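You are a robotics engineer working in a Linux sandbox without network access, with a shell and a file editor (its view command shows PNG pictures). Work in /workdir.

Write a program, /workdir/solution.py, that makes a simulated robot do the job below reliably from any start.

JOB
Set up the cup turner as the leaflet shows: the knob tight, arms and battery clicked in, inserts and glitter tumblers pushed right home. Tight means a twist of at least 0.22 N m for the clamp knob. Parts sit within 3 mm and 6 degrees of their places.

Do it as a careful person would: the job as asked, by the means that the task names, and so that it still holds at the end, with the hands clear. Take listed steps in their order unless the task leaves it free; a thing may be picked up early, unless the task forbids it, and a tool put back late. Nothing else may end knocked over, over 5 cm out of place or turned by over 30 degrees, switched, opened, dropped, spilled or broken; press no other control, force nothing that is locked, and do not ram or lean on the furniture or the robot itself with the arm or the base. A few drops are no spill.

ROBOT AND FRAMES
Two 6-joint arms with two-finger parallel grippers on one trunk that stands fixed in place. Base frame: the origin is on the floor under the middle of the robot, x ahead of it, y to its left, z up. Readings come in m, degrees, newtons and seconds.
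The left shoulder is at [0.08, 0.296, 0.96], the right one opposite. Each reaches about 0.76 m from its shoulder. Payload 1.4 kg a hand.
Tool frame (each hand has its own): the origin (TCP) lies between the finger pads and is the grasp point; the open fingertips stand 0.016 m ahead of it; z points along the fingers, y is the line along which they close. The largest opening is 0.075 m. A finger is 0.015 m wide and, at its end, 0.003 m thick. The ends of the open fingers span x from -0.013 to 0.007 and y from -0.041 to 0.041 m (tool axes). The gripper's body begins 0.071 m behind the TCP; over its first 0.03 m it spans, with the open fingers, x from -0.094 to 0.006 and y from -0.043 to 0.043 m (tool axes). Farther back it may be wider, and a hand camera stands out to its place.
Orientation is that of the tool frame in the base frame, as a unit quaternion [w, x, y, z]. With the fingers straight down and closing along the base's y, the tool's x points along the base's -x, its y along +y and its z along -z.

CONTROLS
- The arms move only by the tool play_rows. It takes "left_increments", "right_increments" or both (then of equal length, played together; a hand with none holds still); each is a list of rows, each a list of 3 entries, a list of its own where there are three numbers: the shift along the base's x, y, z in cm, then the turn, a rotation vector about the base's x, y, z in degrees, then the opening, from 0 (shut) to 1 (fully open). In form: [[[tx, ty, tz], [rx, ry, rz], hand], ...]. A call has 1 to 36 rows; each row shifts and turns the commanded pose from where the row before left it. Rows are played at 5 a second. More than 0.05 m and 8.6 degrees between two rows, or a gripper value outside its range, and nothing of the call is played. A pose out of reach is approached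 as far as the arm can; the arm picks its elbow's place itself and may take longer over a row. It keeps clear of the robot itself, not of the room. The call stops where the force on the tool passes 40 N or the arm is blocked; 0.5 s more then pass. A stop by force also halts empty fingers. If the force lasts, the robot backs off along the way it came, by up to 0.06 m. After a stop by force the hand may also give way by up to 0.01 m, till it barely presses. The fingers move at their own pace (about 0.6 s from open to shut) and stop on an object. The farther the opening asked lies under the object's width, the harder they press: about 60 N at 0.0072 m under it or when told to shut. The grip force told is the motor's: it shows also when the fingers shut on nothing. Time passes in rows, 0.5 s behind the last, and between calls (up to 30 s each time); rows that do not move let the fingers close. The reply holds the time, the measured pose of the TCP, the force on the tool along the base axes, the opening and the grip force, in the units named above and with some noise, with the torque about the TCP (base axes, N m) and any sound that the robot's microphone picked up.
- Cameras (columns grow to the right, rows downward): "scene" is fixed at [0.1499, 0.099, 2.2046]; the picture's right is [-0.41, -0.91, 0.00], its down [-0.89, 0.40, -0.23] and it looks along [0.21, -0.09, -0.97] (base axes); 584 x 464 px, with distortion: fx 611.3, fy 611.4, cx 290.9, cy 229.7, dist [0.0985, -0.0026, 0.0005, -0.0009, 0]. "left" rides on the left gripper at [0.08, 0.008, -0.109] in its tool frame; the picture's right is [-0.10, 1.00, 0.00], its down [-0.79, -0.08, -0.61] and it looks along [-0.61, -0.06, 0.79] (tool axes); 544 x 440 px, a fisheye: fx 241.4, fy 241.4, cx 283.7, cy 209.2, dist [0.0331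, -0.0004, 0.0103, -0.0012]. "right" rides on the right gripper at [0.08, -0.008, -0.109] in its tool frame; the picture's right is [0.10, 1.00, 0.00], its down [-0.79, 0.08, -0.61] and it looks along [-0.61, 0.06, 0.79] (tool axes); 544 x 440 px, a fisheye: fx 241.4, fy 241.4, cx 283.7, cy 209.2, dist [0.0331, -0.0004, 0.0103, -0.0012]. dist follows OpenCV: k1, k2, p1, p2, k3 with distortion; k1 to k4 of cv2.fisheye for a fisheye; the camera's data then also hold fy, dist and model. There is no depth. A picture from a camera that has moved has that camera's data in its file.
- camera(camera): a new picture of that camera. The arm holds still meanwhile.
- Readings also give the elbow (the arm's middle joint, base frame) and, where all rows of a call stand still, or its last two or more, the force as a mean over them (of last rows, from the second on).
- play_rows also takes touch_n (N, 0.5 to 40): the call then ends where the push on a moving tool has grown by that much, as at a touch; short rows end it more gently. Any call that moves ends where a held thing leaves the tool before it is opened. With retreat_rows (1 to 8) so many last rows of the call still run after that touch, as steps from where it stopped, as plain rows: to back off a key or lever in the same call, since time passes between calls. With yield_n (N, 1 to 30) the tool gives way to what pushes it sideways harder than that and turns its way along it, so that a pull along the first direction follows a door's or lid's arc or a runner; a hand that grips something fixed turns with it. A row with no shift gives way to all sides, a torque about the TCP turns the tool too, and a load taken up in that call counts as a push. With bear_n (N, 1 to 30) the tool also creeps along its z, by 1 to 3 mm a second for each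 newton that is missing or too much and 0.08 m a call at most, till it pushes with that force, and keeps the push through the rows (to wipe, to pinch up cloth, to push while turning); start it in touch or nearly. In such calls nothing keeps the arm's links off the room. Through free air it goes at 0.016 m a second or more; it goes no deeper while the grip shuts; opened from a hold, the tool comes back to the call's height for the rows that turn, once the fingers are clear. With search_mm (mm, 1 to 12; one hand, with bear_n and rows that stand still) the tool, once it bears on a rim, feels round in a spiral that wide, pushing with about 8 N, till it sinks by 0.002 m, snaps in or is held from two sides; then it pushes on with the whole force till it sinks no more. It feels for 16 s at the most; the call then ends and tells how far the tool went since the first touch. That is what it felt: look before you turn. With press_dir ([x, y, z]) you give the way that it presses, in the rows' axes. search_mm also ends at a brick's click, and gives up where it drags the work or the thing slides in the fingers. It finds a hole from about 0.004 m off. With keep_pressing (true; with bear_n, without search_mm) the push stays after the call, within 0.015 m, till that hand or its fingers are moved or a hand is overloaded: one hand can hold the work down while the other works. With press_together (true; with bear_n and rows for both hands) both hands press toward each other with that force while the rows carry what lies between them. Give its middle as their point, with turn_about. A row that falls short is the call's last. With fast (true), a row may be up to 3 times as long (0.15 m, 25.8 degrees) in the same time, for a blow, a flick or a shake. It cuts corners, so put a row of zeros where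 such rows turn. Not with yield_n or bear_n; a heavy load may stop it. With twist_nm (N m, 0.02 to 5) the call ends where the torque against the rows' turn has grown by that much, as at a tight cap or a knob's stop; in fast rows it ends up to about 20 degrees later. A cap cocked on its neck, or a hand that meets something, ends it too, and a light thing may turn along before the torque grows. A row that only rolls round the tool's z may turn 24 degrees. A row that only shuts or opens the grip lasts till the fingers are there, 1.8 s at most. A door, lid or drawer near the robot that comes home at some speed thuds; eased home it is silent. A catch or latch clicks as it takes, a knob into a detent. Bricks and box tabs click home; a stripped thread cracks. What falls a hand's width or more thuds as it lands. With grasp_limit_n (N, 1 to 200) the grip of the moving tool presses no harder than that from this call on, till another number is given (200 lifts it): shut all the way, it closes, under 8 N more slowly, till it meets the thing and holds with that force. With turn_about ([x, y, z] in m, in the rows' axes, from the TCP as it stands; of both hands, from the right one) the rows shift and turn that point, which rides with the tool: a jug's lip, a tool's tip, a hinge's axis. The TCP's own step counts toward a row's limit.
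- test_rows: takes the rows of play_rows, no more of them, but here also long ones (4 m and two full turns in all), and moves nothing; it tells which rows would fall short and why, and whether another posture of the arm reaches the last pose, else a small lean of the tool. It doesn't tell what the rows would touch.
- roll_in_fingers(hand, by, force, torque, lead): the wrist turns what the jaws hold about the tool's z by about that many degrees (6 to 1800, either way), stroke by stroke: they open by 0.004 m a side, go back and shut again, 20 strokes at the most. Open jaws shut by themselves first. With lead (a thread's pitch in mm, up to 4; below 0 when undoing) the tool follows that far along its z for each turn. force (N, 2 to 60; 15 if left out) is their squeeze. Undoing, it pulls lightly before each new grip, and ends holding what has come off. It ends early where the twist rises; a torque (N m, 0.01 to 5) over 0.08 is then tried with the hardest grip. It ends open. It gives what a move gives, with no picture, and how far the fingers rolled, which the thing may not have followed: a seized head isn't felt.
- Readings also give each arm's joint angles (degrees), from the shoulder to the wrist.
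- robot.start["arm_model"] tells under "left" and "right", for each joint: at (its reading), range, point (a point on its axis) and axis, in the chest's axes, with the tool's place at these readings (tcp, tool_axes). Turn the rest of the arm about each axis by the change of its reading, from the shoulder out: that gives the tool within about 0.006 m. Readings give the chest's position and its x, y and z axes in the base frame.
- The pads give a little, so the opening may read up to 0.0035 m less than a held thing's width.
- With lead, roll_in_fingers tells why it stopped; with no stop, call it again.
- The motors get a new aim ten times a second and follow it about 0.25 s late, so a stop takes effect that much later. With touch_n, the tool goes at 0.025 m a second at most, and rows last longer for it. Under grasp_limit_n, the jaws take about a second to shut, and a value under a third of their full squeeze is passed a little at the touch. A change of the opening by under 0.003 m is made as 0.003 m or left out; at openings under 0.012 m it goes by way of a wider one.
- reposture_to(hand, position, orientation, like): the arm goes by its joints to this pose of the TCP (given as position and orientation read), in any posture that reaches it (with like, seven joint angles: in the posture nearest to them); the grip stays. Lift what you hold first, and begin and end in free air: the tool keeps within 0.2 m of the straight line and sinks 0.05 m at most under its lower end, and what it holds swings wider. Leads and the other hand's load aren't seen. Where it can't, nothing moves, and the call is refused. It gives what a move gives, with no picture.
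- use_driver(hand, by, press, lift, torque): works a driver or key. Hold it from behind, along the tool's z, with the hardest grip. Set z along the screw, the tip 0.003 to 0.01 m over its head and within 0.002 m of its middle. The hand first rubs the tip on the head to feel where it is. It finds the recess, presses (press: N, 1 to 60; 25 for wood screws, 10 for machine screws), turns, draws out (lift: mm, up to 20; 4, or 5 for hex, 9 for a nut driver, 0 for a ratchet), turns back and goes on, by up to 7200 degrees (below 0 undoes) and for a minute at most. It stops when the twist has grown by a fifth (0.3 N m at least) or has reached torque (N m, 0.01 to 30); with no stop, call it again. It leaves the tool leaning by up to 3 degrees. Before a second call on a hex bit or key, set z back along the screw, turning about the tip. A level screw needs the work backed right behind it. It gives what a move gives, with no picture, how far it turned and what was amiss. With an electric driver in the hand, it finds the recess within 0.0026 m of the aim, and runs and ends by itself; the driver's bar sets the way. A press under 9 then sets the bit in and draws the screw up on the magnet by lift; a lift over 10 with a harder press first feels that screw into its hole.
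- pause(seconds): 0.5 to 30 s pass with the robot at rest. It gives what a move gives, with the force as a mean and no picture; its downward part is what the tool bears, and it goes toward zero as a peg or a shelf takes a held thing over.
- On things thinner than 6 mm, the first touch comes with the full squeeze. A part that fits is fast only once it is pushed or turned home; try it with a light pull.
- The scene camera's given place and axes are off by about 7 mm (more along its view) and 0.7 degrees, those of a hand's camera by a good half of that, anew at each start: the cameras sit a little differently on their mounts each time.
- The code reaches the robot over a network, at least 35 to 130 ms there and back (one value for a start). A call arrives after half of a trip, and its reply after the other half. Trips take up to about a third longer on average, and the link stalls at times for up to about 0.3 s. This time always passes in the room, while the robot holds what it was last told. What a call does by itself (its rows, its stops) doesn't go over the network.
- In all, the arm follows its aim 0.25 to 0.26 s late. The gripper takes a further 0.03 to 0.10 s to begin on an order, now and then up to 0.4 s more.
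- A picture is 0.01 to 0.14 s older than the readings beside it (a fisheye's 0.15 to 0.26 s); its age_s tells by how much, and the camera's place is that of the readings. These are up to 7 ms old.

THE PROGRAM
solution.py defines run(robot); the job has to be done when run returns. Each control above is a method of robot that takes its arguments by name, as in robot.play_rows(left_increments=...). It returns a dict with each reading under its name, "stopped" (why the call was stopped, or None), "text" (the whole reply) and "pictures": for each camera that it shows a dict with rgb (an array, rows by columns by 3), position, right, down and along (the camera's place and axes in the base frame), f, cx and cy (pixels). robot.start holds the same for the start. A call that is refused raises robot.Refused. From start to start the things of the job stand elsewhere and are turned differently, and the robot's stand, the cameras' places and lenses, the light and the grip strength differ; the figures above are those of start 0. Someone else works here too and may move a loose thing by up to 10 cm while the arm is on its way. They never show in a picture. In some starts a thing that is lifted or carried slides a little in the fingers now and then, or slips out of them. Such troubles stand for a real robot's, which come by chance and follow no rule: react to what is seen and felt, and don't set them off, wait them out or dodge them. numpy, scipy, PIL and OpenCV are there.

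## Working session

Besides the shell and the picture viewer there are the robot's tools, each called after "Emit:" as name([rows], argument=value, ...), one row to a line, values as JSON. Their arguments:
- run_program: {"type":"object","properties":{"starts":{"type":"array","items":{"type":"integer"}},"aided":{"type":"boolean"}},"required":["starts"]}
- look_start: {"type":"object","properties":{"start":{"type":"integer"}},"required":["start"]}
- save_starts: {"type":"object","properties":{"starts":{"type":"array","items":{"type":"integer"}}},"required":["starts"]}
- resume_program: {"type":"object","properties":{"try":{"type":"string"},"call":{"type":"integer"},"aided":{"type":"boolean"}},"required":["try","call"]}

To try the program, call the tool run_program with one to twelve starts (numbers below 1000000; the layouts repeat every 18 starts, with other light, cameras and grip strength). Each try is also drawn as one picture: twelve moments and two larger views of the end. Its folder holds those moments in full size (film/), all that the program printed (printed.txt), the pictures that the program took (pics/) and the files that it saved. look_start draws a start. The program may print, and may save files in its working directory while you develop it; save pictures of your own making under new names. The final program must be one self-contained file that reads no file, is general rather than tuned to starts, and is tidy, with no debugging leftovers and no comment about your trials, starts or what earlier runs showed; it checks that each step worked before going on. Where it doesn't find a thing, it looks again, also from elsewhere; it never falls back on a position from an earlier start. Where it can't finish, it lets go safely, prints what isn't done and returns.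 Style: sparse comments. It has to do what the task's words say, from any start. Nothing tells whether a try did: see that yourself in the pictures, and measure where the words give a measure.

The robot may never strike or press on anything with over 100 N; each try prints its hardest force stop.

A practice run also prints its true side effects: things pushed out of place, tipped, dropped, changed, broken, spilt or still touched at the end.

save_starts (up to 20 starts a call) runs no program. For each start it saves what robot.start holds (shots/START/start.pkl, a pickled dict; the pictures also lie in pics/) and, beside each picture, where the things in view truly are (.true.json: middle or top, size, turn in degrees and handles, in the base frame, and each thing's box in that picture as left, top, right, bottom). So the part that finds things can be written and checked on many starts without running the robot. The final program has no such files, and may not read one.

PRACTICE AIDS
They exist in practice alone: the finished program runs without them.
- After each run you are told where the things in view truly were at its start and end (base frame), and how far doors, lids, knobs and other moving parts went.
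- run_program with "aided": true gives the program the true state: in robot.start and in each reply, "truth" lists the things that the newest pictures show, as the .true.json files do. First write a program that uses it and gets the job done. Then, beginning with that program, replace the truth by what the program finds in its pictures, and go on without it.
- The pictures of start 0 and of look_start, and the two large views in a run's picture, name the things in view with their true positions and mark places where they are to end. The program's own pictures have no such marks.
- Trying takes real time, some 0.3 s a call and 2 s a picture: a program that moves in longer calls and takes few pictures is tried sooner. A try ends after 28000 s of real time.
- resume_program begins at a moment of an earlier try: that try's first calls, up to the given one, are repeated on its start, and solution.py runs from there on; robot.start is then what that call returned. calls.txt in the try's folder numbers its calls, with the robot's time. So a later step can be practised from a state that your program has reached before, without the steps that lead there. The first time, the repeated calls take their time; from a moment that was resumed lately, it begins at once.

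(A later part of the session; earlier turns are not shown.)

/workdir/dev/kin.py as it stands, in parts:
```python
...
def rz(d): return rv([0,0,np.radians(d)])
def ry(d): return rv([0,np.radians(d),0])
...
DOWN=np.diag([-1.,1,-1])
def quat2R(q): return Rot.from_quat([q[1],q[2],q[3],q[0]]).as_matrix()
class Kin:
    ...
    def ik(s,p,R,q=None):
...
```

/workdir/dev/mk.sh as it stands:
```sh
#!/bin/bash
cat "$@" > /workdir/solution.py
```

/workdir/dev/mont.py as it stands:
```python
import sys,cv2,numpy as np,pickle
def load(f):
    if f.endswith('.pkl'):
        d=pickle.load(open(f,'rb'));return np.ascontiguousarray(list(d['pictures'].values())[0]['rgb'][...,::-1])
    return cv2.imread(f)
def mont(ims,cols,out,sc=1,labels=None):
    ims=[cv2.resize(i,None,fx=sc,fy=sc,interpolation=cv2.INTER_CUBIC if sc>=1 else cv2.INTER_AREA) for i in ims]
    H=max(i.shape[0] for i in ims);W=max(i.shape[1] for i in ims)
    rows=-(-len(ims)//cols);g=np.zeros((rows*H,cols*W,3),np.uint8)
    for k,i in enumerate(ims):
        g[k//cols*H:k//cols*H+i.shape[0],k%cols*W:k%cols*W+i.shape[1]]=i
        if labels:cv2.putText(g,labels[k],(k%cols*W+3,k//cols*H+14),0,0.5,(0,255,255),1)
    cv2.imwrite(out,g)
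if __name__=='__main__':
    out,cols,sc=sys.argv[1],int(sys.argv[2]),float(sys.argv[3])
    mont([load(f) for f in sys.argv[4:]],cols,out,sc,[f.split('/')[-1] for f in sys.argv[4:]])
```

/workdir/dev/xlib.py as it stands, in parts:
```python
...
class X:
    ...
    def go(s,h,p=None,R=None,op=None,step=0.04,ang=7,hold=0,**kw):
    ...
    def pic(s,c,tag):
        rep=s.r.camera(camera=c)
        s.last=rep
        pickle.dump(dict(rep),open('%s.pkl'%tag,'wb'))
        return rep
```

View /workdir/tmp/a.png

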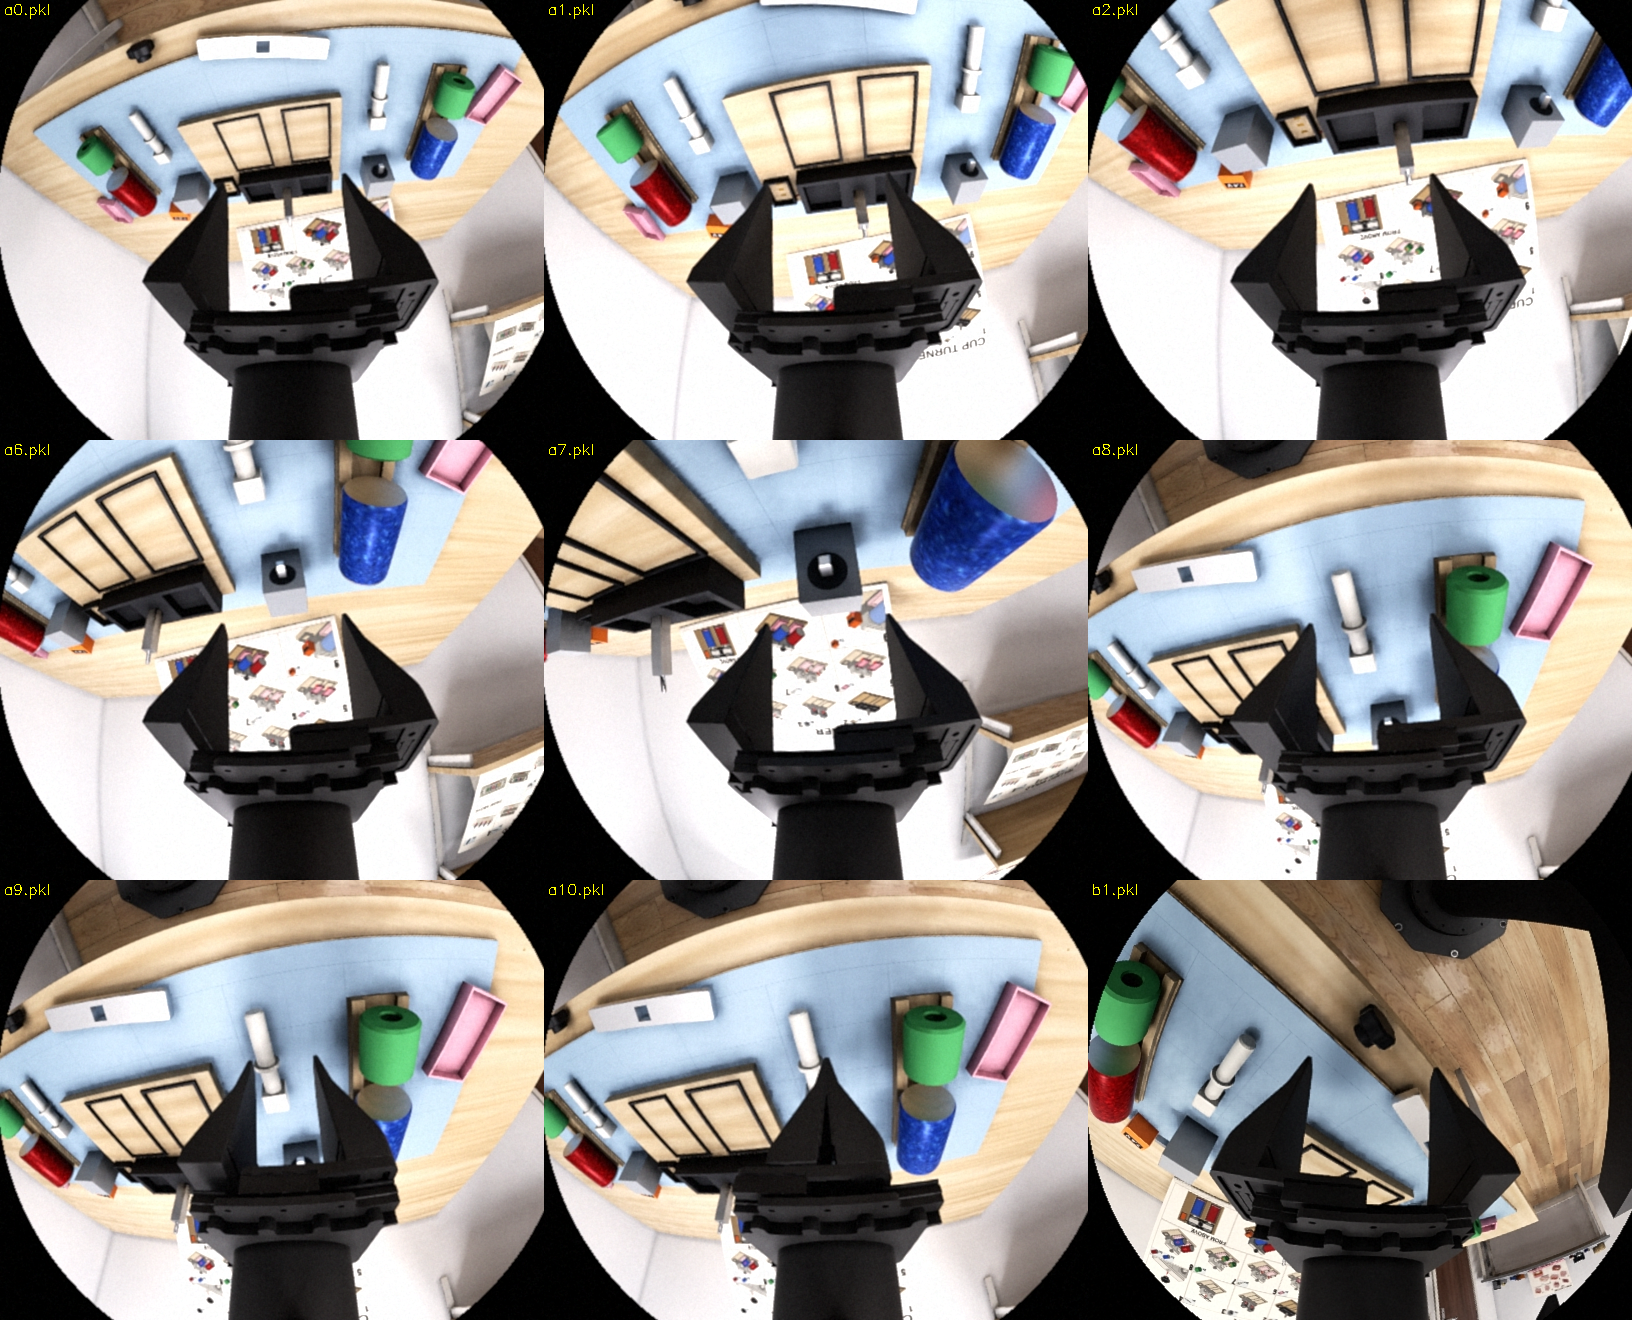

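View /workdir/tmp/b.png

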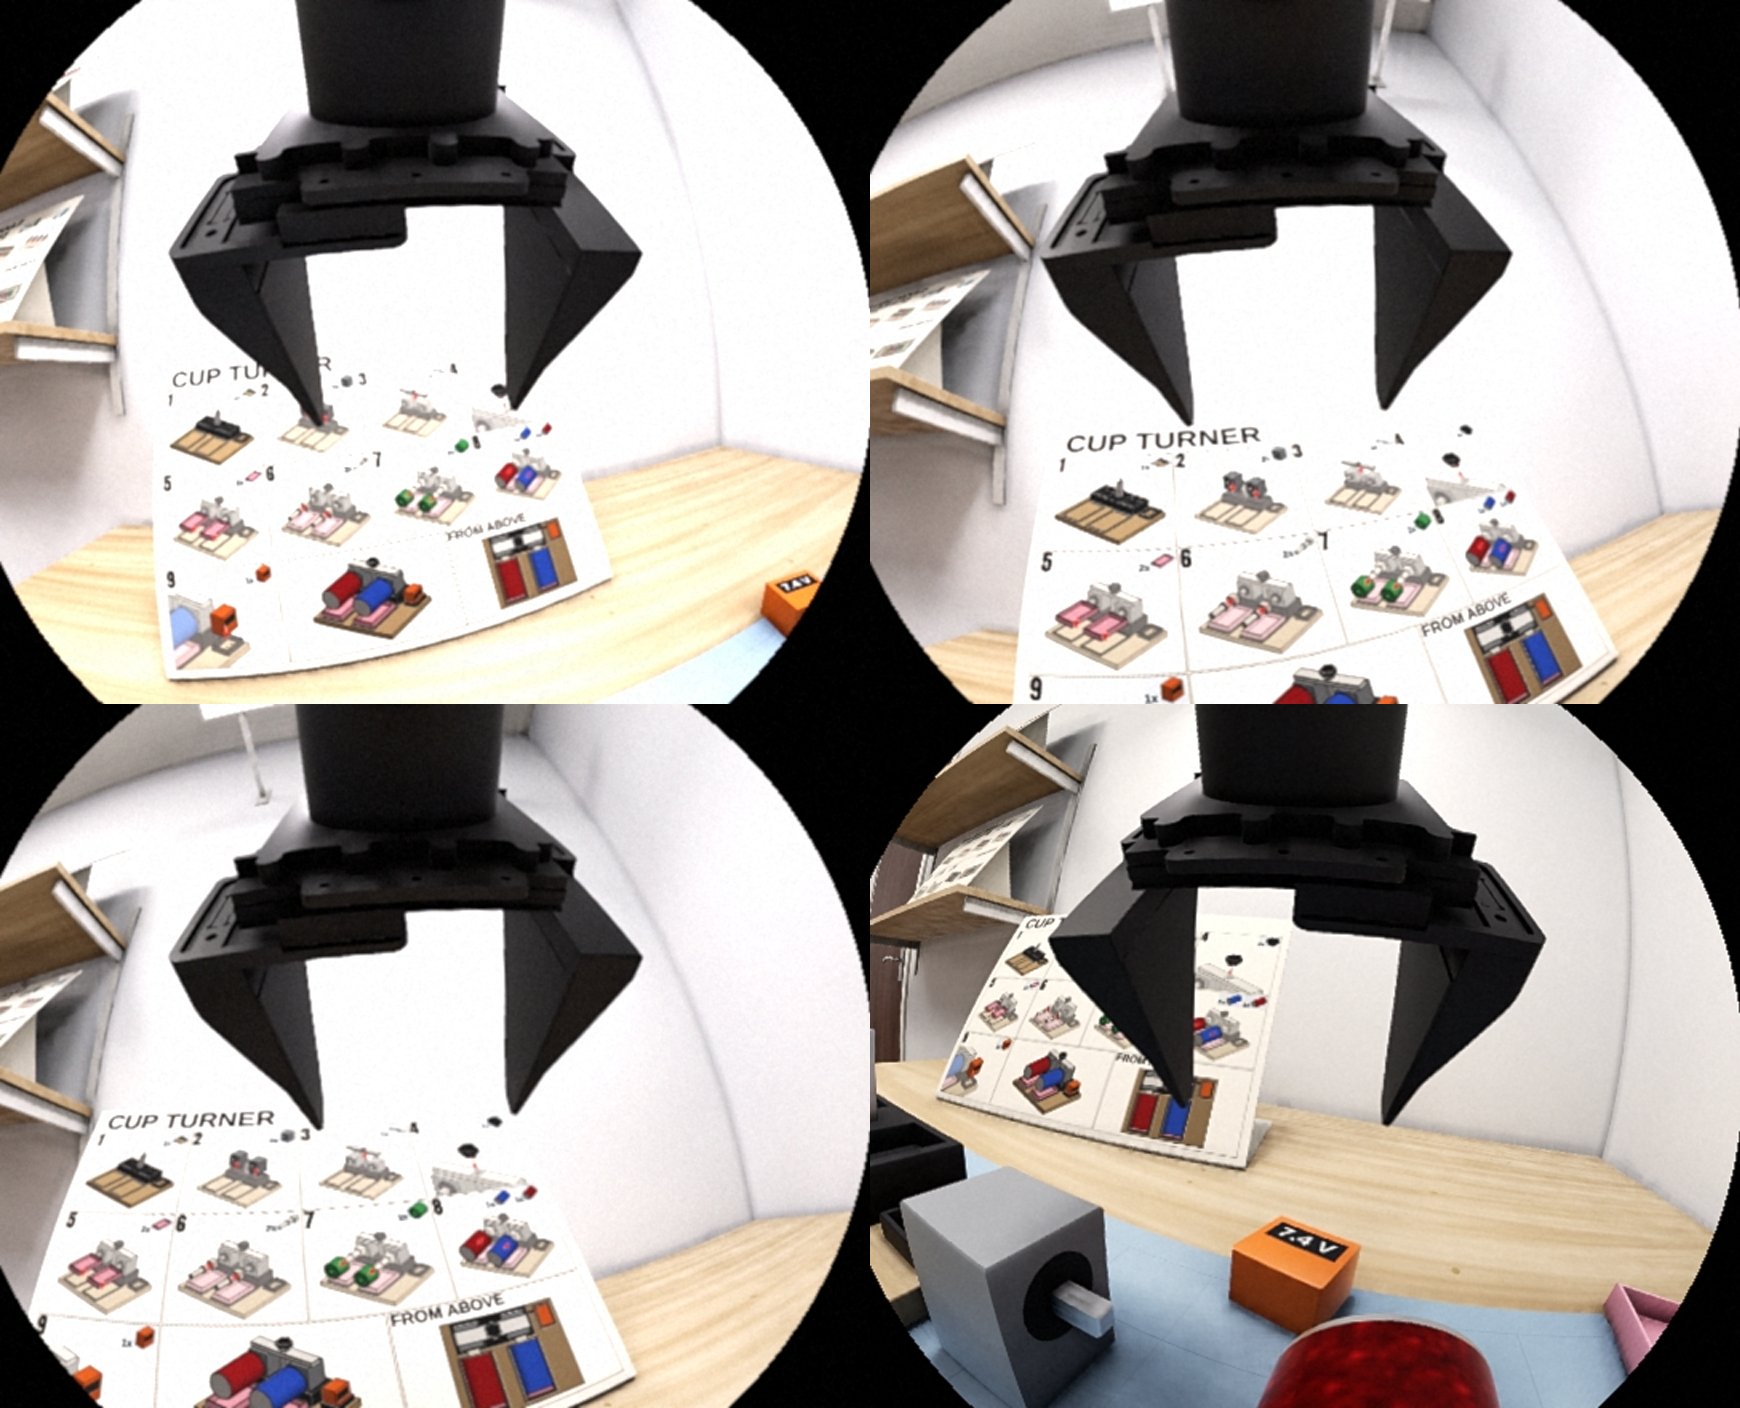

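```bash
cd /workdir; python3 -c "
import sys;sys.path.insert(0,'dev')
from mont import *
fs=[f'shots/{i}/pics/000_left.png' for i in range(18)]
mont([load(f)[40:330] for f in fs],3,'tmp/a.png',1,[str(i) for i in range(18)])
for i in range(0,18,3):
    s=pickle.load(open(f'shots/{i}/start.pkl','rb'))
    for c in ['left','right','scene']:
        p=s['pictures'][c];print(i,c,p['f'],p['fy'],p['cx'],p['cy'],p['dist'],p['rgb'].shape)
"
cat > tmp/c.py <<'E'
import sys;sys.path.insert(0,'dev')
from kin import *
import pickle
for i in range(0,18,4):
    s=pickle.load(open(f'shots/{i}/start.pkl','rb'))
    for c in ['left','right']:
        p=s['pictures'][c];R=quat2R(s[c+'_orientation']);t=np.array(s[c+'_position'])
        print(i,c,(R.T@(p['position']-t)).round(4),(R.T@p['along']).round(3),(R.T@p['right']).round(3))
E
python3 tmp/c.py
```

```text
0 left 241.4 241.4 283.7 209.2 [ 0.0331 -0.0004  0.0103 -0.0012] (440, 544, 3)
0 right 241.4 241.4 283.7 209.2 [ 0.0331 -0.0004  0.0103 -0.0012] (440, 544, 3)
0 scene 611.3 611.4 290.9 229.7 [ 0.0985 -0.0026  0.0005 -0.0009  0.    ] (464, 584, 3)
3 left 241.4 241.4 283.7 209.2 [ 0.0331 -0.0004  0.0103 -0.0012] (440, 544, 3)
3 right 241.4 241.4 283.7 209.2 [ 0.0331 -0.0004  0.0103 -0.0012] (440, 544, 3)
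3 scene 496.9 497.0 290.9 229.7 [ 0.0985 -0.0026  0.0005 -0.0009  0.    ] (464, 584, 3)
6 left 241.4 241.4 283.7 209.2 [ 0.0331 -0.0004  0.0103 -0.0012] (440, 544, 3)
6 right 241.4 241.4 283.7 209.2 [ 0.0331 -0.0004  0.0103 -0.0012] (440, 544, 3)
6 scene 453.7 453.8 290.9 229.7 [ 0.0985 -0.0026  0.0005 -0.0009  0.    ] (464, 584, 3)
9 left 241.4 241.4 283.7 209.2 [ 0.0331 -0.0004  0.0103 -0.0012] (440, 544, 3)
9 right 241.4 241.4 283.7 209.2 [ 0.0331 -0.0004  0.0103 -0.0012] (440, 544, 3)
9 scene 599.2 599.3 290.9 229.7 [ 0.0985 -0.0026  0.0005 -0.0009  0.    ] (464, 584, 3)
12 left 241.4 241.4 283.7 209.2 [ 0.0331 -0.0004  0.0103 -0.0012] (440, 544, 3)
12 right 241.4 241.4 283.7 209.2 [ 0.0331 -0.0004  0.0103 -0.0012] (440, 544, 3)
12 scene 611.3 611.4 290.9 229.7 [ 0.0985 -0.0026  0.0005 -0.0009  0.    ] (464, 584, 3)
15 left 241.4 241.4 283.7 209.2 [ 0.0331 -0.0004  0.0103 -0.0012] (440, 544, 3)
15 right 241.4 241.4 283.7 209.2 [ 0.0331 -0.0004  0.0103 -0.0012] (440, 544, 3)
15 scene 526.1 526.2 290.9 229.7 [ 0.0985 -0.0026  0.0005 -0.0009  0.    ] (464, 584, 3)
0 left [ 0.0807  0.0085 -0.1098] [-0.609 -0.061  0.791] [-0.097  0.995  0.003]
0 right [ 0.0798 -0.0083 -0.1091] [-0.61   0.058  0.791] [0.097 0.995 0.002]
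4 left [ 0.0803  0.0073 -0.1095] [-0.611 -0.059  0.789] [-0.096  0.995 -0.   ]
4 right [ 0.0797 -0.0074 -0.1089] [-0.611  0.06   0.79 ] [0.099 0.995 0.001]
8 left [ 0.0792  0.0079 -0.1097] [-0.609 -0.058  0.791] [-0.097  0.995 -0.001]
8 right [ 0.0809 -0.0075 -0.1091] [-0.609  0.06   0.791] [0.098 0.995 0.   ]
12 left [ 0.0805  0.007  -0.1092] [-0.609 -0.06   0.791] [-0.097  0.995  0.001]
12 right [ 0.0801 -0.0068 -0.1091] [-0.61   0.059  0.79 ] [0.098 0.995 0.001]
16 left [ 0.0794  0.0072 -0.1098] [-0.609 -0.057  0.791] [-0.096  0.995 -0.001]
16 right [ 0.0805 -0.0073 -0.1092] [-0.609  0.061  0.791] [ 0.099  0.995 -0.   ]
```

View /workdir/tmp/a.png

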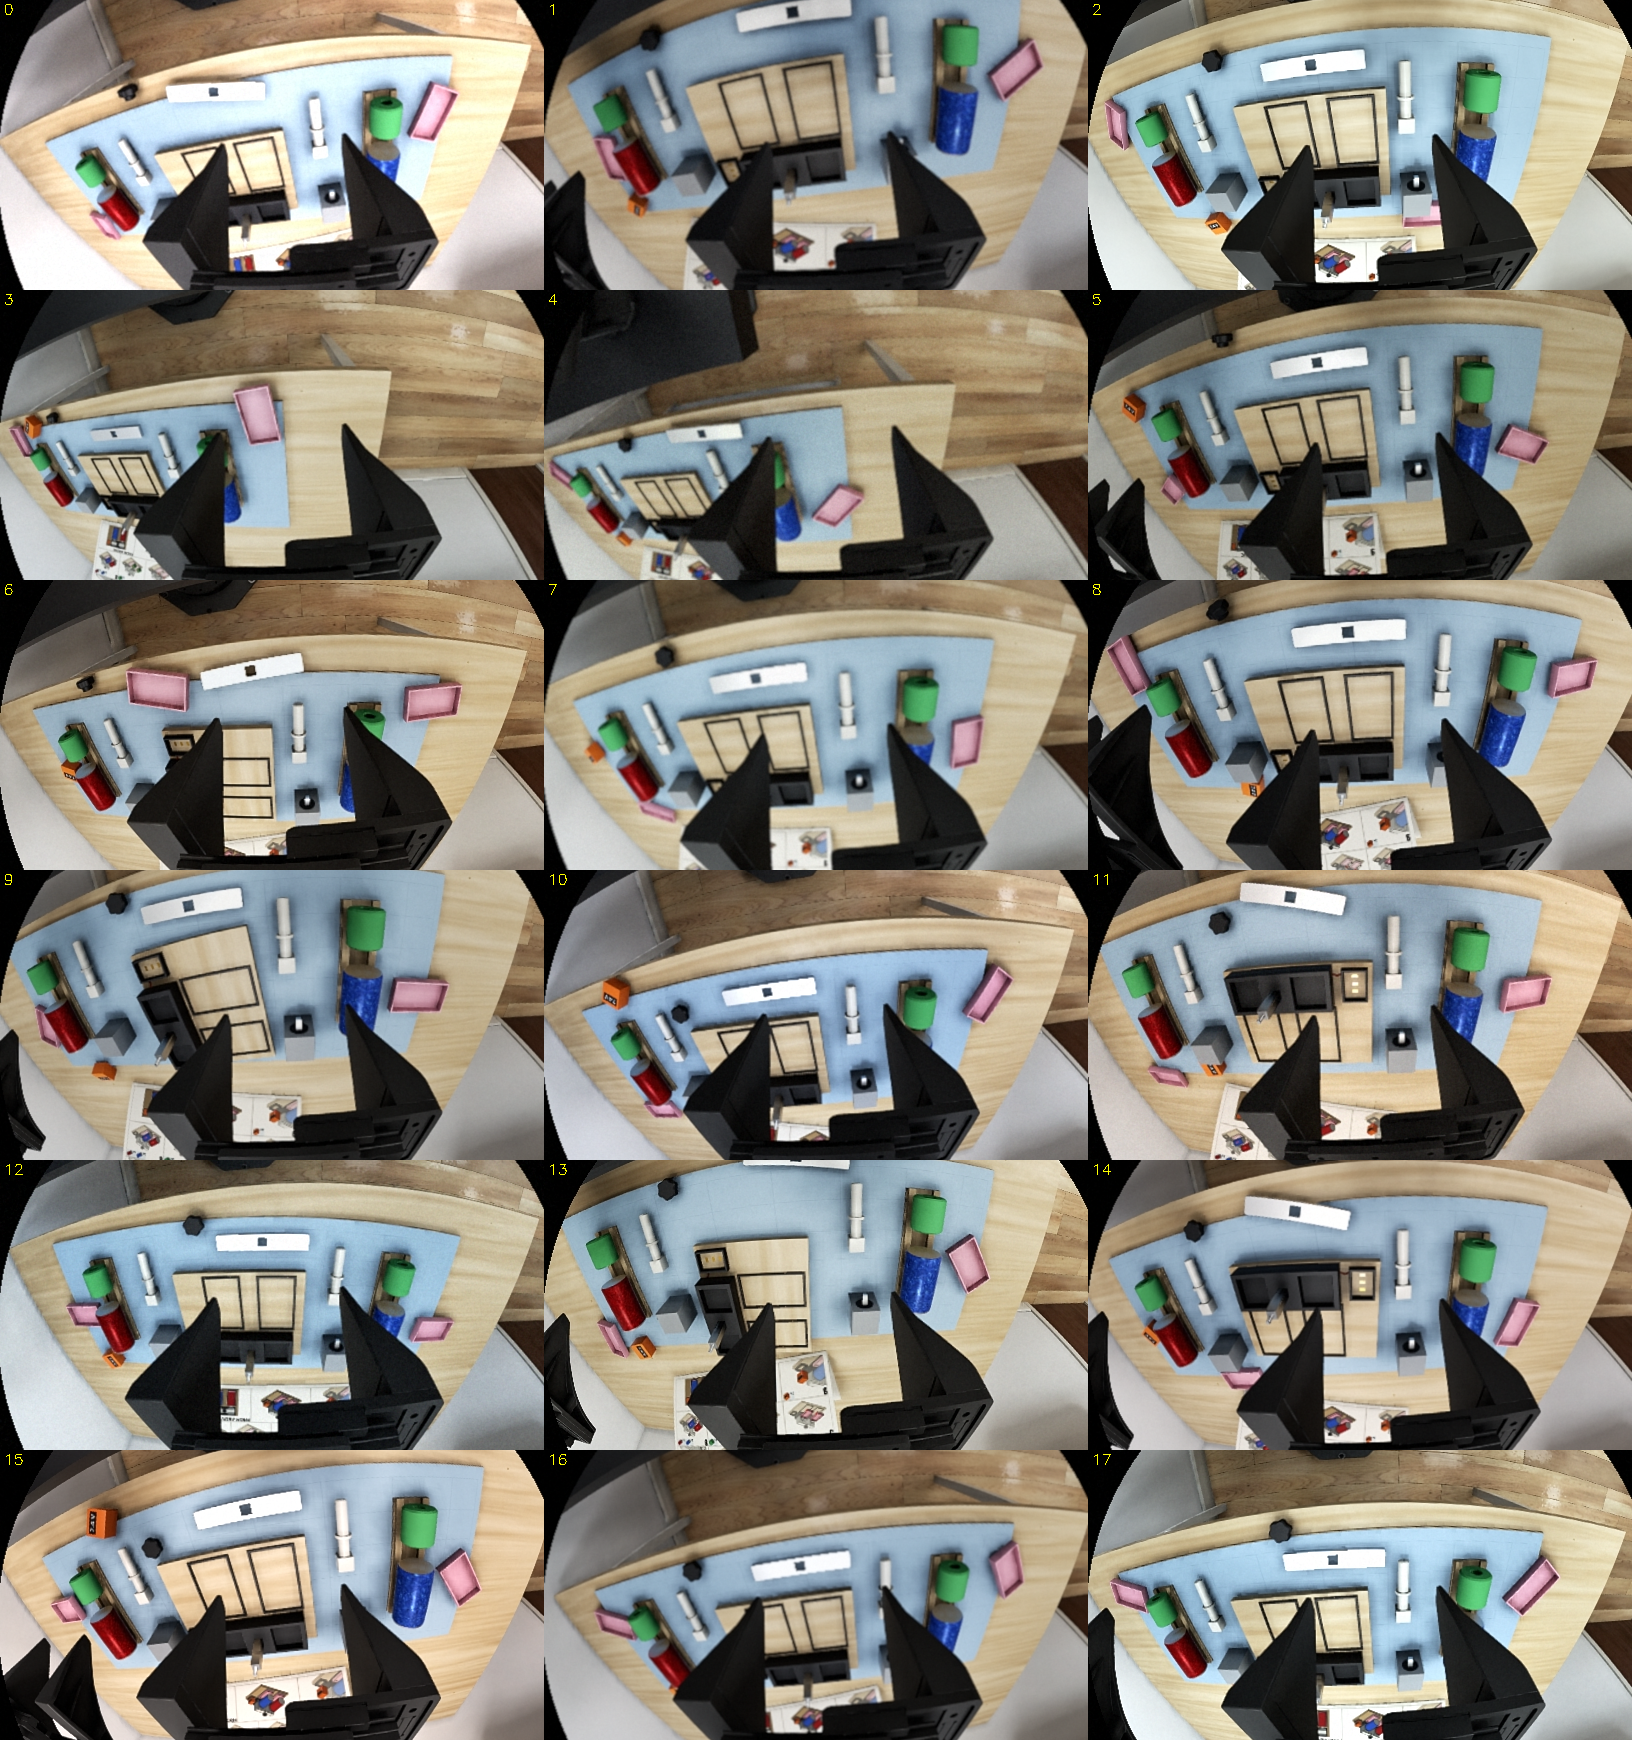

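```bash
cd /workdir; cat >> dev/xlib.py <<'E'
def look_pose(side,target,dist,elev,yaw):
    """tool pose whose camera is dist from target, at that elevation, target 22 deg above picture centre"""
    pitch=90-elev-37.5+25
    R=rz(yaw)@ry(-pitch)@DOWN
    c=np.array(target)-dist*(rz(yaw)@np.array([np.cos(np.radians(elev)),0,-np.sin(np.radians(elev))]))
    return c-R@np.array([0.08,0.008 if side=='left' else -0.008,-0.109]),R
def things(rep,name):
    return [t for t in rep['truth'] if t['name']==name]
E
cat > tmp/e2.py <<'E'
def run(robot):
    x=X(robot);K=Kin(robot.start,'left')
    t=time.time();print('wall',t)
    tr=robot.start['truth']
    if isinstance(tr,dict): print(tr.keys())
    b=np.array(things(robot.start,'turner base')[0]['centre']);b[2]=0.748
    x.go('right',[0.25,-0.4,0.98])
    n=0
    def view(tg,d,e,y,safe=True):
        nonlocal n
        p,R=look_pose('left',tg,d,e,y)
        q,err=K.ik(p,R)
        print('view',n,p.round(3),np.degrees(q).round(),round(err,4))
        if err<1e-3:
            cp=x.cmd['left'][0]
            x.go('left',[cp[0],cp[1],max(cp[2],0.92)])
            x.go('left',[p[0],p[1],max(p[2],0.92)],R)
            x.go('left',p,R,hold=2);x.pic('left','g%d'%n)
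        n+=1
    view(b+[0.0,0,0.015],0.27,75,0)
    view(b+[0.03,0.03,0.03],0.22,85,0)
    view(b+[0.06,0.03,0.04],0.19,55,0)
    view(b+[0.06,0.03,0.06],0.16,35,0)
    view(b+[0.06,-0.08,0.02],0.16,60,-40)
    view(b+[0.05,0.03,0.04],0.2,55,-90)
    view(b+[0.0,0.0,0.02],0.25,60,-100)
    m=[t for t in things(robot.start,'turner motor') if t['centre'][1]>b[1]][0]['centre']
    view(np.array(m),0.16,45,0)
    view(np.array(m),0.16,55,-90)
    view(np.array(m),0.17,50,50)
    a=[t for t in things(robot.start,'turner arm') if t['centre'][1]>b[1]][0]['centre']
    view(np.array(a),0.17,80,0)
    view(np.array(a),0.17,65,-100)
    view(np.array(a),0.17,60,-125)
    g=[t for t in things(robot.start,'glitter tumbler') if t['centre'][1]>b[1]][0]['centre']
    view(np.array(g)-[0.06,0,0],0.2,75,0)
    view(np.array(g)-[0.06,0,0],0.2,60,90)
    view(np.array(g)+[0.03,0,0],0.17,45,115)
    k=things(robot.start,'clamp knob')[0]['centre']
    view(np.array(k),0.16,70,-70)
    view(np.array(k),0.15,45,-90)
    x.pic('scene','s')
    print(time.time()-t)
E
dev/mk.sh dev/kin.py dev/xlib.py tmp/e2.py
```

```text
(no output)
```

Emit:
run_program(starts=[2,15], aided=true)

```text
start 2: the program ran to its end; ended at 79 s after 58 calls; force stops 0; side effects: none; picture: runs/004_start2/film.png
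truly, at the start (base frame, m): turner base middle [0.427, 0.028, 0.807], turned -88.0 degrees; turner motor middle [0.497, 0.188, 0.779], turned -88.0 degrees; drip pan middle [0.579, 0.225, 0.756], turned 179.0 degrees; cup insert middle [0.327, 0.276, 0.778], turned -88.0 degrees; glitter tumbler middle [0.454, -0.277, 0.783], turned -88.0 degrees; turner motor middle [0.491, -0.167, 0.779], turned 2.0 degrees; drip pan middle [0.326, -0.43, 0.754], turned -126.0 degrees; cup insert middle [0.343, -0.28, 0.778], turned -88.0 degrees; glitter tumbler middle [0.438, 0.279, 0.783], turned -88.0 degrees; clamp bar middle [0.29, 0.042, 0.753], turned -88.0 degrees; turner arm middle [0.344, 0.17, 0.76], turned -88.0 degrees; turner arm middle [0.353, -0.173, 0.76], turned -88.0 degrees; clamp knob middle [0.258, -0.109, 0.758], turned 179.0 degrees; battery pack middle [0.596, -0.244, 0.763], turned 10.0 degrees; cup rest middle [0.393, 0.278, 0.753], turned -88.0 degrees; work board middle [0.421, 0.0, 0.744], turned -88.0 degrees
truly, at the end (base frame, m): turner base middle [0.427, 0.028, 0.807], turned -88.0 degrees; turner motor middle [0.497, 0.188, 0.779], turned -88.0 degrees; drip pan middle [0.579, 0.225, 0.756], turned 179.0 degrees; cup insert middle [0.327, 0.276, 0.778], turned -88.0 degrees; glitter tumbler middle [0.454, -0.277, 0.783], turned -88.0 degrees; turner motor middle [0.491, -0.167, 0.779], turned 2.0 degrees; drip pan middle [0.326, -0.43, 0.754], turned -126.0 degrees; cup insert middle [0.343, -0.28, 0.778], turned -88.0 degrees; glitter tumbler middle [0.438, 0.279, 0.783], turned -88.0 degrees; clamp bar middle [0.29, 0.042, 0.753], turned -88.0 degrees; turner arm middle [0.344, 0.17, 0.76], turned -88.0 degrees; turner arm middle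 [0.353, -0.173, 0.76], turned -88.0 degrees; clamp knob middle [0.258, -0.109, 0.758], turned 179.0 degrees; battery pack middle [0.596, -0.244, 0.763], turned 10.0 degrees; work board middle [0.421, 0.0, 0.744], turned -88.0 degrees; cup rest middle [0.409, -0.278, 0.753], turned -88.0 degrees
1.3, -1.0, -0.2] T [-0.01, -0.03, 0.04] w 0.0749 gf 0.1 stop None pics []
go left t 53.7 p [0.3244 0.1558 0.8283] err mm [0.8 0.9 1. ] deg [ 0.3 -0.1  0.4] F [-0.4, -0.7, 1.5] T [0.03, 0.01, 0.02] w 0.0749 gf 0.1 stop None pics []
view 13 [0.411 0.271 0.871] [ 4. 29. 94. 55. 90.  4.] 0.0
go left t 55.0 p [0.321  0.1545 0.9178] err mm [-2.6 -0.4 -2.2] deg [0.3 0.1 0.3] F [-1.5, 0.3, -1.7] T [0.02, -0.04, 0.0] w 0.0749 gf 0.1 stop None pics []
go left t 59.2 p [0.4101 0.2718 0.9192] err mm [-0.8  0.8 -0.8] deg [ 0.  -0.2  0. ] F [-4.1, 1.4, -1.4] T [-0.01, -0.02, -0.09] w 0.0749 gf 0.1 stop None pics []
go left t 60.6 p [0.4105 0.2715 0.8722] err mm [-0.4  0.5  1.4] deg [ 0.  -0.1  0. ] F [0.0, 0.5, 1.0] T [0.0, -0.02, 0.0] w 0.0749 gf 0.0 stop None pics []
view 14 [0.386 0.288 0.876] [  3.  16. 109.  56. 107.  94.] 0.0
go left t 61.6 p [0.4104 0.2721 0.9166] err mm [-0.5  1.1 -3.4] deg [-0.  -0.   0.2] F [1.2, -1.0, -3.0] T [-0.02, -0.07, -0.02] w 0.0749 gf 0.0 stop None pics []
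go left t 64.9 p [0.3857 0.2884 0.9191] err mm [-0.3  0.3 -0.9] deg [ 0.2  0.1 -0.1] F [-2.7, 0.1, -2.3] T [-0.01, -0.05, -0.05] w 0.0749 gf 0.0 stop None pics []
go left t 66.3 p [0.3839 0.2876 0.8796] err mm [-2.1 -0.5  3.3] deg [ 0.1 -0.2 -0. ] F [0.3, -0.2, 1.3] T [0.02, 0.0, 0.0] w 0.0749 gf 0.0 stop None pics []
view 15 [0.473 0.288 0.854] [  8.  48.  67.  84. 117. 118.] 0.0333
view 16 [ 0.264 -0.148  0.811] [66. 62. 48. 62. 89. -4.] 0.0
go left t 67.4 p [0.3835 0.2882 0.9192] err mm [-2.5  0.1 -0.8] deg [0.1 0.1 0. ] F [-4.5, 0.4, -2.6] T [-0.05, -0.06, -0.08] w 0.0749 gf 0.0 stop None pics []
go left t 72.6 p [ 0.2662 -0.1357  0.9211] err mm [ 2.4 12.5  1.1] deg [-0.2 -0.7  5.3] F [1.1, -0.1, 0.4] T [0.04, -0.02, 0.04] w 0.0749 gf 0.1 stop None pics []
go left t 74.1 p [ 0.2648 -0.1356  0.8096] err mm [ 1.  12.6 -1.1] deg [-0.2 -0.7  5.3] F [-1.7, 0.9, 0.8] T [-0.01, -0.02, 0.01] w 0.0749 gf 0.0 stop None pics []
view 17 [ 0.25  -0.129  0.815] [ 63.  35. 101.  15.  76. -23.] 0.0
go left t 75.4 p [ 0.2653 -0.1353  0.9228] err mm [ 1.5 12.9  2.8] deg [-0.2 -0.7  5.1] F [-2.7, 4.6, 1.4] T [-0.04, -0.05, -0.01] w 0.0749 gf 0.0 stop None pics []
go left t 77.0 p [ 0.2507 -0.1153  0.9208] err mm [ 0.7 13.7  0.8] deg [-0.1  1.8  4.9] F [2.5, -4.2, 0.4] T [0.09, 0.01, 0.01] w 0.0749 gf 0.1 stop None pics []
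go left t 78.6 p [ 0.2498 -0.1138  0.8157] err mm [-0.2 15.2  0.6] deg [-0.2  1.7  4.7] F [0.7, 0.3, 1.4] T [0.0, -0.03, 0.04] w 0.0749 gf 0.1 stop None pics []
88.6680040359497

start 15: the program ran to its end; ended at 79 s after 58 calls; force stops 0; side effects: none; picture: runs/004_start15/film.png
truly, at the start (base frame, m): turner base middle [0.433, 0.044, 0.807], turned -89.0 degrees; turner motor middle [0.494, 0.231, 0.779], turned -89.0 degrees; drip pan middle [0.434, 0.434, 0.756], turned -51.0 degrees; cup insert middle [0.325, 0.32, 0.778], turned -89.0 degrees; glitter tumbler middle [0.45, -0.233, 0.783], turned -89.0 degrees; turner motor middle [0.487, -0.123, 0.779], turned 1.0 degrees; drip pan middle [0.39, -0.374, 0.756], turned 3.0 degrees; cup insert middle [0.339, -0.236, 0.778], turned -89.0 degrees; glitter tumbler middle [0.436, 0.322, 0.783], turned -89.0 degrees; clamp bar middle [0.287, 0.086, 0.753], turned -89.0 degrees; turner arm middle [0.341, 0.214, 0.76], turned -89.0 degrees; turner arm middle [0.35, -0.13, 0.76], turned -89.0 degrees; clamp knob middle [0.311, -0.071, 0.758], turned 97.0 degrees; battery pack middle [0.245, -0.147, 0.761], turned -179.0 degrees; work board middle [0.418, 0.044, 0.744], turned -89.0 degrees; cup rest middle [0.405, -0.234, 0.753], turned -89.0 degrees
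truly, at the end (base frame, m): turner base middle [0.433, 0.044, 0.807], turned -89.0 degrees; turner motor middle [0.494, 0.231, 0.779], turned -89.0 degrees; drip pan middle [0.434, 0.434, 0.756], turned -51.0 degrees; cup insert middle [0.325, 0.32, 0.778], turned -89.0 degrees; glitter tumbler middle [0.45, -0.233, 0.783], turned -89.0 degrees; turner motor middle [0.487, -0.123, 0.779], turned 1.0 degrees; drip pan middle [0.39, -0.374, 0.756], turned 3.0 degrees; cup insert middle [0.339, -0.236, 0.778], turned -89.0 degrees; glitter tumbler middle [0.436, 0.322, 0.783], turned -89.0 degrees; clamp bar middle [0.287, 0.086, 0.753], turned -89.0 degrees; turner arm middle [0.341, 0.214, 0.76], turned -89.0 degrees; turner arm middle [0.35, -0.13, 0.76], turned -89.0 degrees; clamp knob middle [0.311, -0.071, 0.758], turned 97.0 degrees; battery pack middle [0.245, -0.147, 0.761], turned -179.0 degrees; cup rest middle [0.405, -0.234, 0.753], turned -89.0 degrees; work board middle [0.418, 0.044, 0.744], turned -89.0 degrees
] F [-0.8, -0.6, -0.1] T [0.05, -0.01, 0.02] w 0.075 gf 0.1 stop None pics []
go left t 53.9 p [0.3207 0.2001 0.8273] err mm [ 0.1  1.2 -0. ] deg [ 0.2 -0.1  0.5] F [0.1, 0.5, 0.7] T [0.0, 0.02, 0.01] w 0.075 gf 0.0 stop None pics []
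view 13 [0.409 0.314 0.871] [-2. 28. 94. 55. 90. -2.] 0.0
go left t 55.2 p [0.3198 0.1991 0.9175] err mm [-0.8  0.2 -2.5] deg [0.2 0.  0.3] F [2.0, 0.0, -2.5] T [0.03, -0.08, -0.02] w 0.075 gf 0.0 stop None pics []
go left t 59.4 p [0.4094 0.3138 0.9203] err mm [ 0.5 -0.2  0.3] deg [-0.1 -0.4 -0. ] F [-6.2, -0.7, -0.7] T [-0.01, -0.07, -0.05] w 0.075 gf 0.1 stop None pics []
go left t 60.8 p [0.4089 0.3135 0.8717] err mm [-0.  -0.5  0.9] deg [-0.1 -0.4 -0. ] F [-0.1, 0.4, 0.6] T [-0.02, 0.01, 0.01] w 0.075 gf 0.0 stop None pics []
view 14 [0.384 0.331 0.876] [ -4.  15. 110.  53. 107.  86.] 0.0
go left t 61.9 p [0.4073 0.3127 0.9186] err mm [-1.6 -1.3 -1.4] deg [-0.1 -0.1 -0. ] F [1.8, -1.4, -3.0] T [-0.03, -0.07, -0.06] w 0.075 gf 0.1 stop None pics []
go left t 65.1 p [0.3838 0.331  0.9197] err mm [-0.2 -0.1 -0.3] deg [-0.3  0.   0. ] F [3.9, 0.2, 0.6] T [-0.01, -0.01, -0.04] w 0.075 gf 0.1 stop None pics []
go left t 66.4 p [0.3827 0.3304 0.8774] err mm [-1.3 -0.7  1.1] deg [-0.3  0.1 -0.1] F [-0.2, 0.8, -0.1] T [-0.03, 0.0, -0.06] w 0.075 gf 0.0 stop None pics []
view 15 [0.471 0.331 0.854] [  2.  45.  71.  80. 119. 118.] 0.012
view 16 [ 0.317 -0.11   0.811] [ 58.  59.  54.  60.  89. -11.] 0.0
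go left t 67.5 p [0.3829 0.3311 0.9195] err mm [-1.1  0.  -0.5] deg [-0.3  0.1  0. ] F [-2.5, 0.2, -2.1] T [-0.03, -0.06, 0.01] w 0.075 gf 0.2 stop None pics []
go left t 72.7 p [ 0.3161 -0.108   0.92  ] err mm [-0.7  2.2  0. ] deg [-0.2 -0.3  0.4] F [3.9, -5.1, 0.9] T [0.04, 0.01, 0.02] w 0.075 gf 0.1 stop None pics []
go left t 74.3 p [ 0.3165 -0.1106  0.8123] err mm [-0.3 -0.4  1.6] deg [-0.1 -0.2  0.2] F [1.6, -4.3, 1.2] T [0.04, 0.05, 0.02] w 0.075 gf 0.2 stop None pics []
view 17 [ 0.303 -0.091  0.815] [ 54.  34. 101.  17.  72. -31.] 0.0
go left t 75.6 p [ 0.3156 -0.1088  0.9197] err mm [-1.2  1.4 -0.3] deg [-0.1 -0.1  0. ] F [-3.1, 5.7, -0.3] T [-0.04, -0.02, -0.04] w 0.075 gf 0.1 stop None pics []
go left t 77.2 p [ 0.3034 -0.0915  0.9196] err mm [ 0.4 -0.5 -0.4] deg [0.2 0.2 0.3] F [4.0, -6.0, 1.3] T [0.09, 0.03, 0.11] w 0.075 gf 0.1 stop None pics []
go left t 78.8 p [ 0.3031 -0.0913  0.8159] err mm [ 0.1 -0.3  0.8] deg [0.2 0.1 0.5] F [-0.3, -0.3, 1.4] T [0.04, 0.04, 0.02] w 0.075 gf 0.1 stop None pics []
86.85942149162292
```

```bash
cd /workdir; ls runs; grep -h -E "^view|wall|^[0-9]" runs/00[45]*/printed.txt
```

```text
002_start9
003_start0
004_start15
004_start2
wall 1798365321.9027147
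view 0 [0.448 0.036 0.918] [32. 71.  6. 88. 91. 32.] 0.041
view 1 [0.509 0.066 0.879] [24. 79.  4. 88. 87. 24.] 0.052
view 2 [0.5   0.066 0.874] [ 29.  44.  68.  48. 101.  27.] 0.0
view 3 [0.495 0.066 0.873] [ 33.  30.  99.  14. 112.  26.] 0.0
view 4 [ 0.51  -0.061  0.827] [39. 81.  8. 73. 90. -1.] 0.0264
view 5 [0.475 0.073 0.882] [ 26.  43.  68.  59.  70. -62.] 0.0
view 6 [0.428 0.061 0.905] [ 32.  36.  73.  64.  74. -67.] 0.0
view 7 [0.507 0.223 0.843] [ 11.  28. 105.  15.  96.   9.] 0.0
view 8 [0.486 0.207 0.84 ] [  9.  39.  83.  54.  68. -80.] 0.0
view 9 [0.508 0.235 0.849] [ 13.  37.  86.  44. 114.  60.] 0.0
view 10 [0.387 0.206 0.815] [14. 35. 98. 50. 89. 14.] 0.0
view 11 [0.328 0.186 0.825] [ 24.  14. 125.  38.  78. -75.] 0.0
view 12 [0.321 0.199 0.827] [  20.   13.  125.   46.   73. -106.] 0.0
view 13 [0.409 0.314 0.871] [-2. 28. 94. 55. 90. -2.] 0.0
view 14 [0.384 0.331 0.876] [ -4.  15. 110.  53. 107.  86.] 0.0
view 15 [0.471 0.331 0.854] [  2.  45.  71.  80. 119. 118.] 0.012
view 16 [ 0.317 -0.11   0.811] [ 58.  59.  54.  60.  89. -11.] 0.0
view 17 [ 0.303 -0.091  0.815] [ 54.  34. 101.  17.  72. -31.] 0.0
86.85942149162292
wall 1798365321.938354
view 0 [0.442 0.02  0.918] [34. 71.  6. 88. 91. 34.] 0.0211
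view 1 [0.503 0.05  0.879] [26. 80.  2. 88. 87. 26.] 0.053
view 2 [0.494 0.05  0.874] [ 31.  45.  67.  49. 101.  29.] 0.0
view 3 [0.489 0.05  0.873] [ 36.  31.  97.  16. 113.  28.] 0.0
view 4 [ 0.504 -0.077  0.827] [40. 84.  3. 76. 90.  0.] 0.0288
view 5 [0.469 0.057 0.882] [ 28.  43.  67.  59.  70. -60.] 0.0
view 6 [0.422 0.045 0.905] [ 34.  37.  72.  64.  74. -65.] 0.0
view 7 [0.51  0.18  0.843] [ 17.  30. 101.  17.  99.  14.] 0.0
view 8 [0.489 0.164 0.84 ] [ 15.  41.  79.  53.  68. -74.] 0.0
view 9 [0.511 0.192 0.849] [ 18.  41.  80.  49. 115.  65.] 0.0
view 10 [0.39  0.162 0.815] [20. 38. 92. 52. 89. 20.] 0.0
view 11 [0.331 0.142 0.825] [ 31.  18. 120.  38.  78. -68.] 0.0
view 12 [0.324 0.155 0.827] [ 27.  17. 121.  45.  73. -98.] 0.0
view 13 [0.411 0.271 0.871] [ 4. 29. 94. 55. 90.  4.] 0.0
view 14 [0.386 0.288 0.876] [  3.  16. 109.  56. 107.  94.] 0.0
view 15 [0.473 0.288 0.854] [  8.  48.  67.  84. 117. 118.] 0.0333
view 16 [ 0.264 -0.148  0.811] [66. 62. 48. 62. 89. -4.] 0.0
view 17 [ 0.25  -0.129  0.815] [ 63.  35. 101.  15.  76. -23.] 0.0
88.6680040359497
```

```bash
cd /workdir; python3 -c "
import sys;sys.path.insert(0,'dev')
from mont import *
n=[2,3,5,6,7,8,9,10,11,12,13,14,16,17]
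mont([load(f'runs/004_start2/g{i}.pkl')[0:260][::-1,::-1] for i in n],3,'tmp/a.png',1.15,[str(i) for i in n])
"
```

```text
(no output)
```

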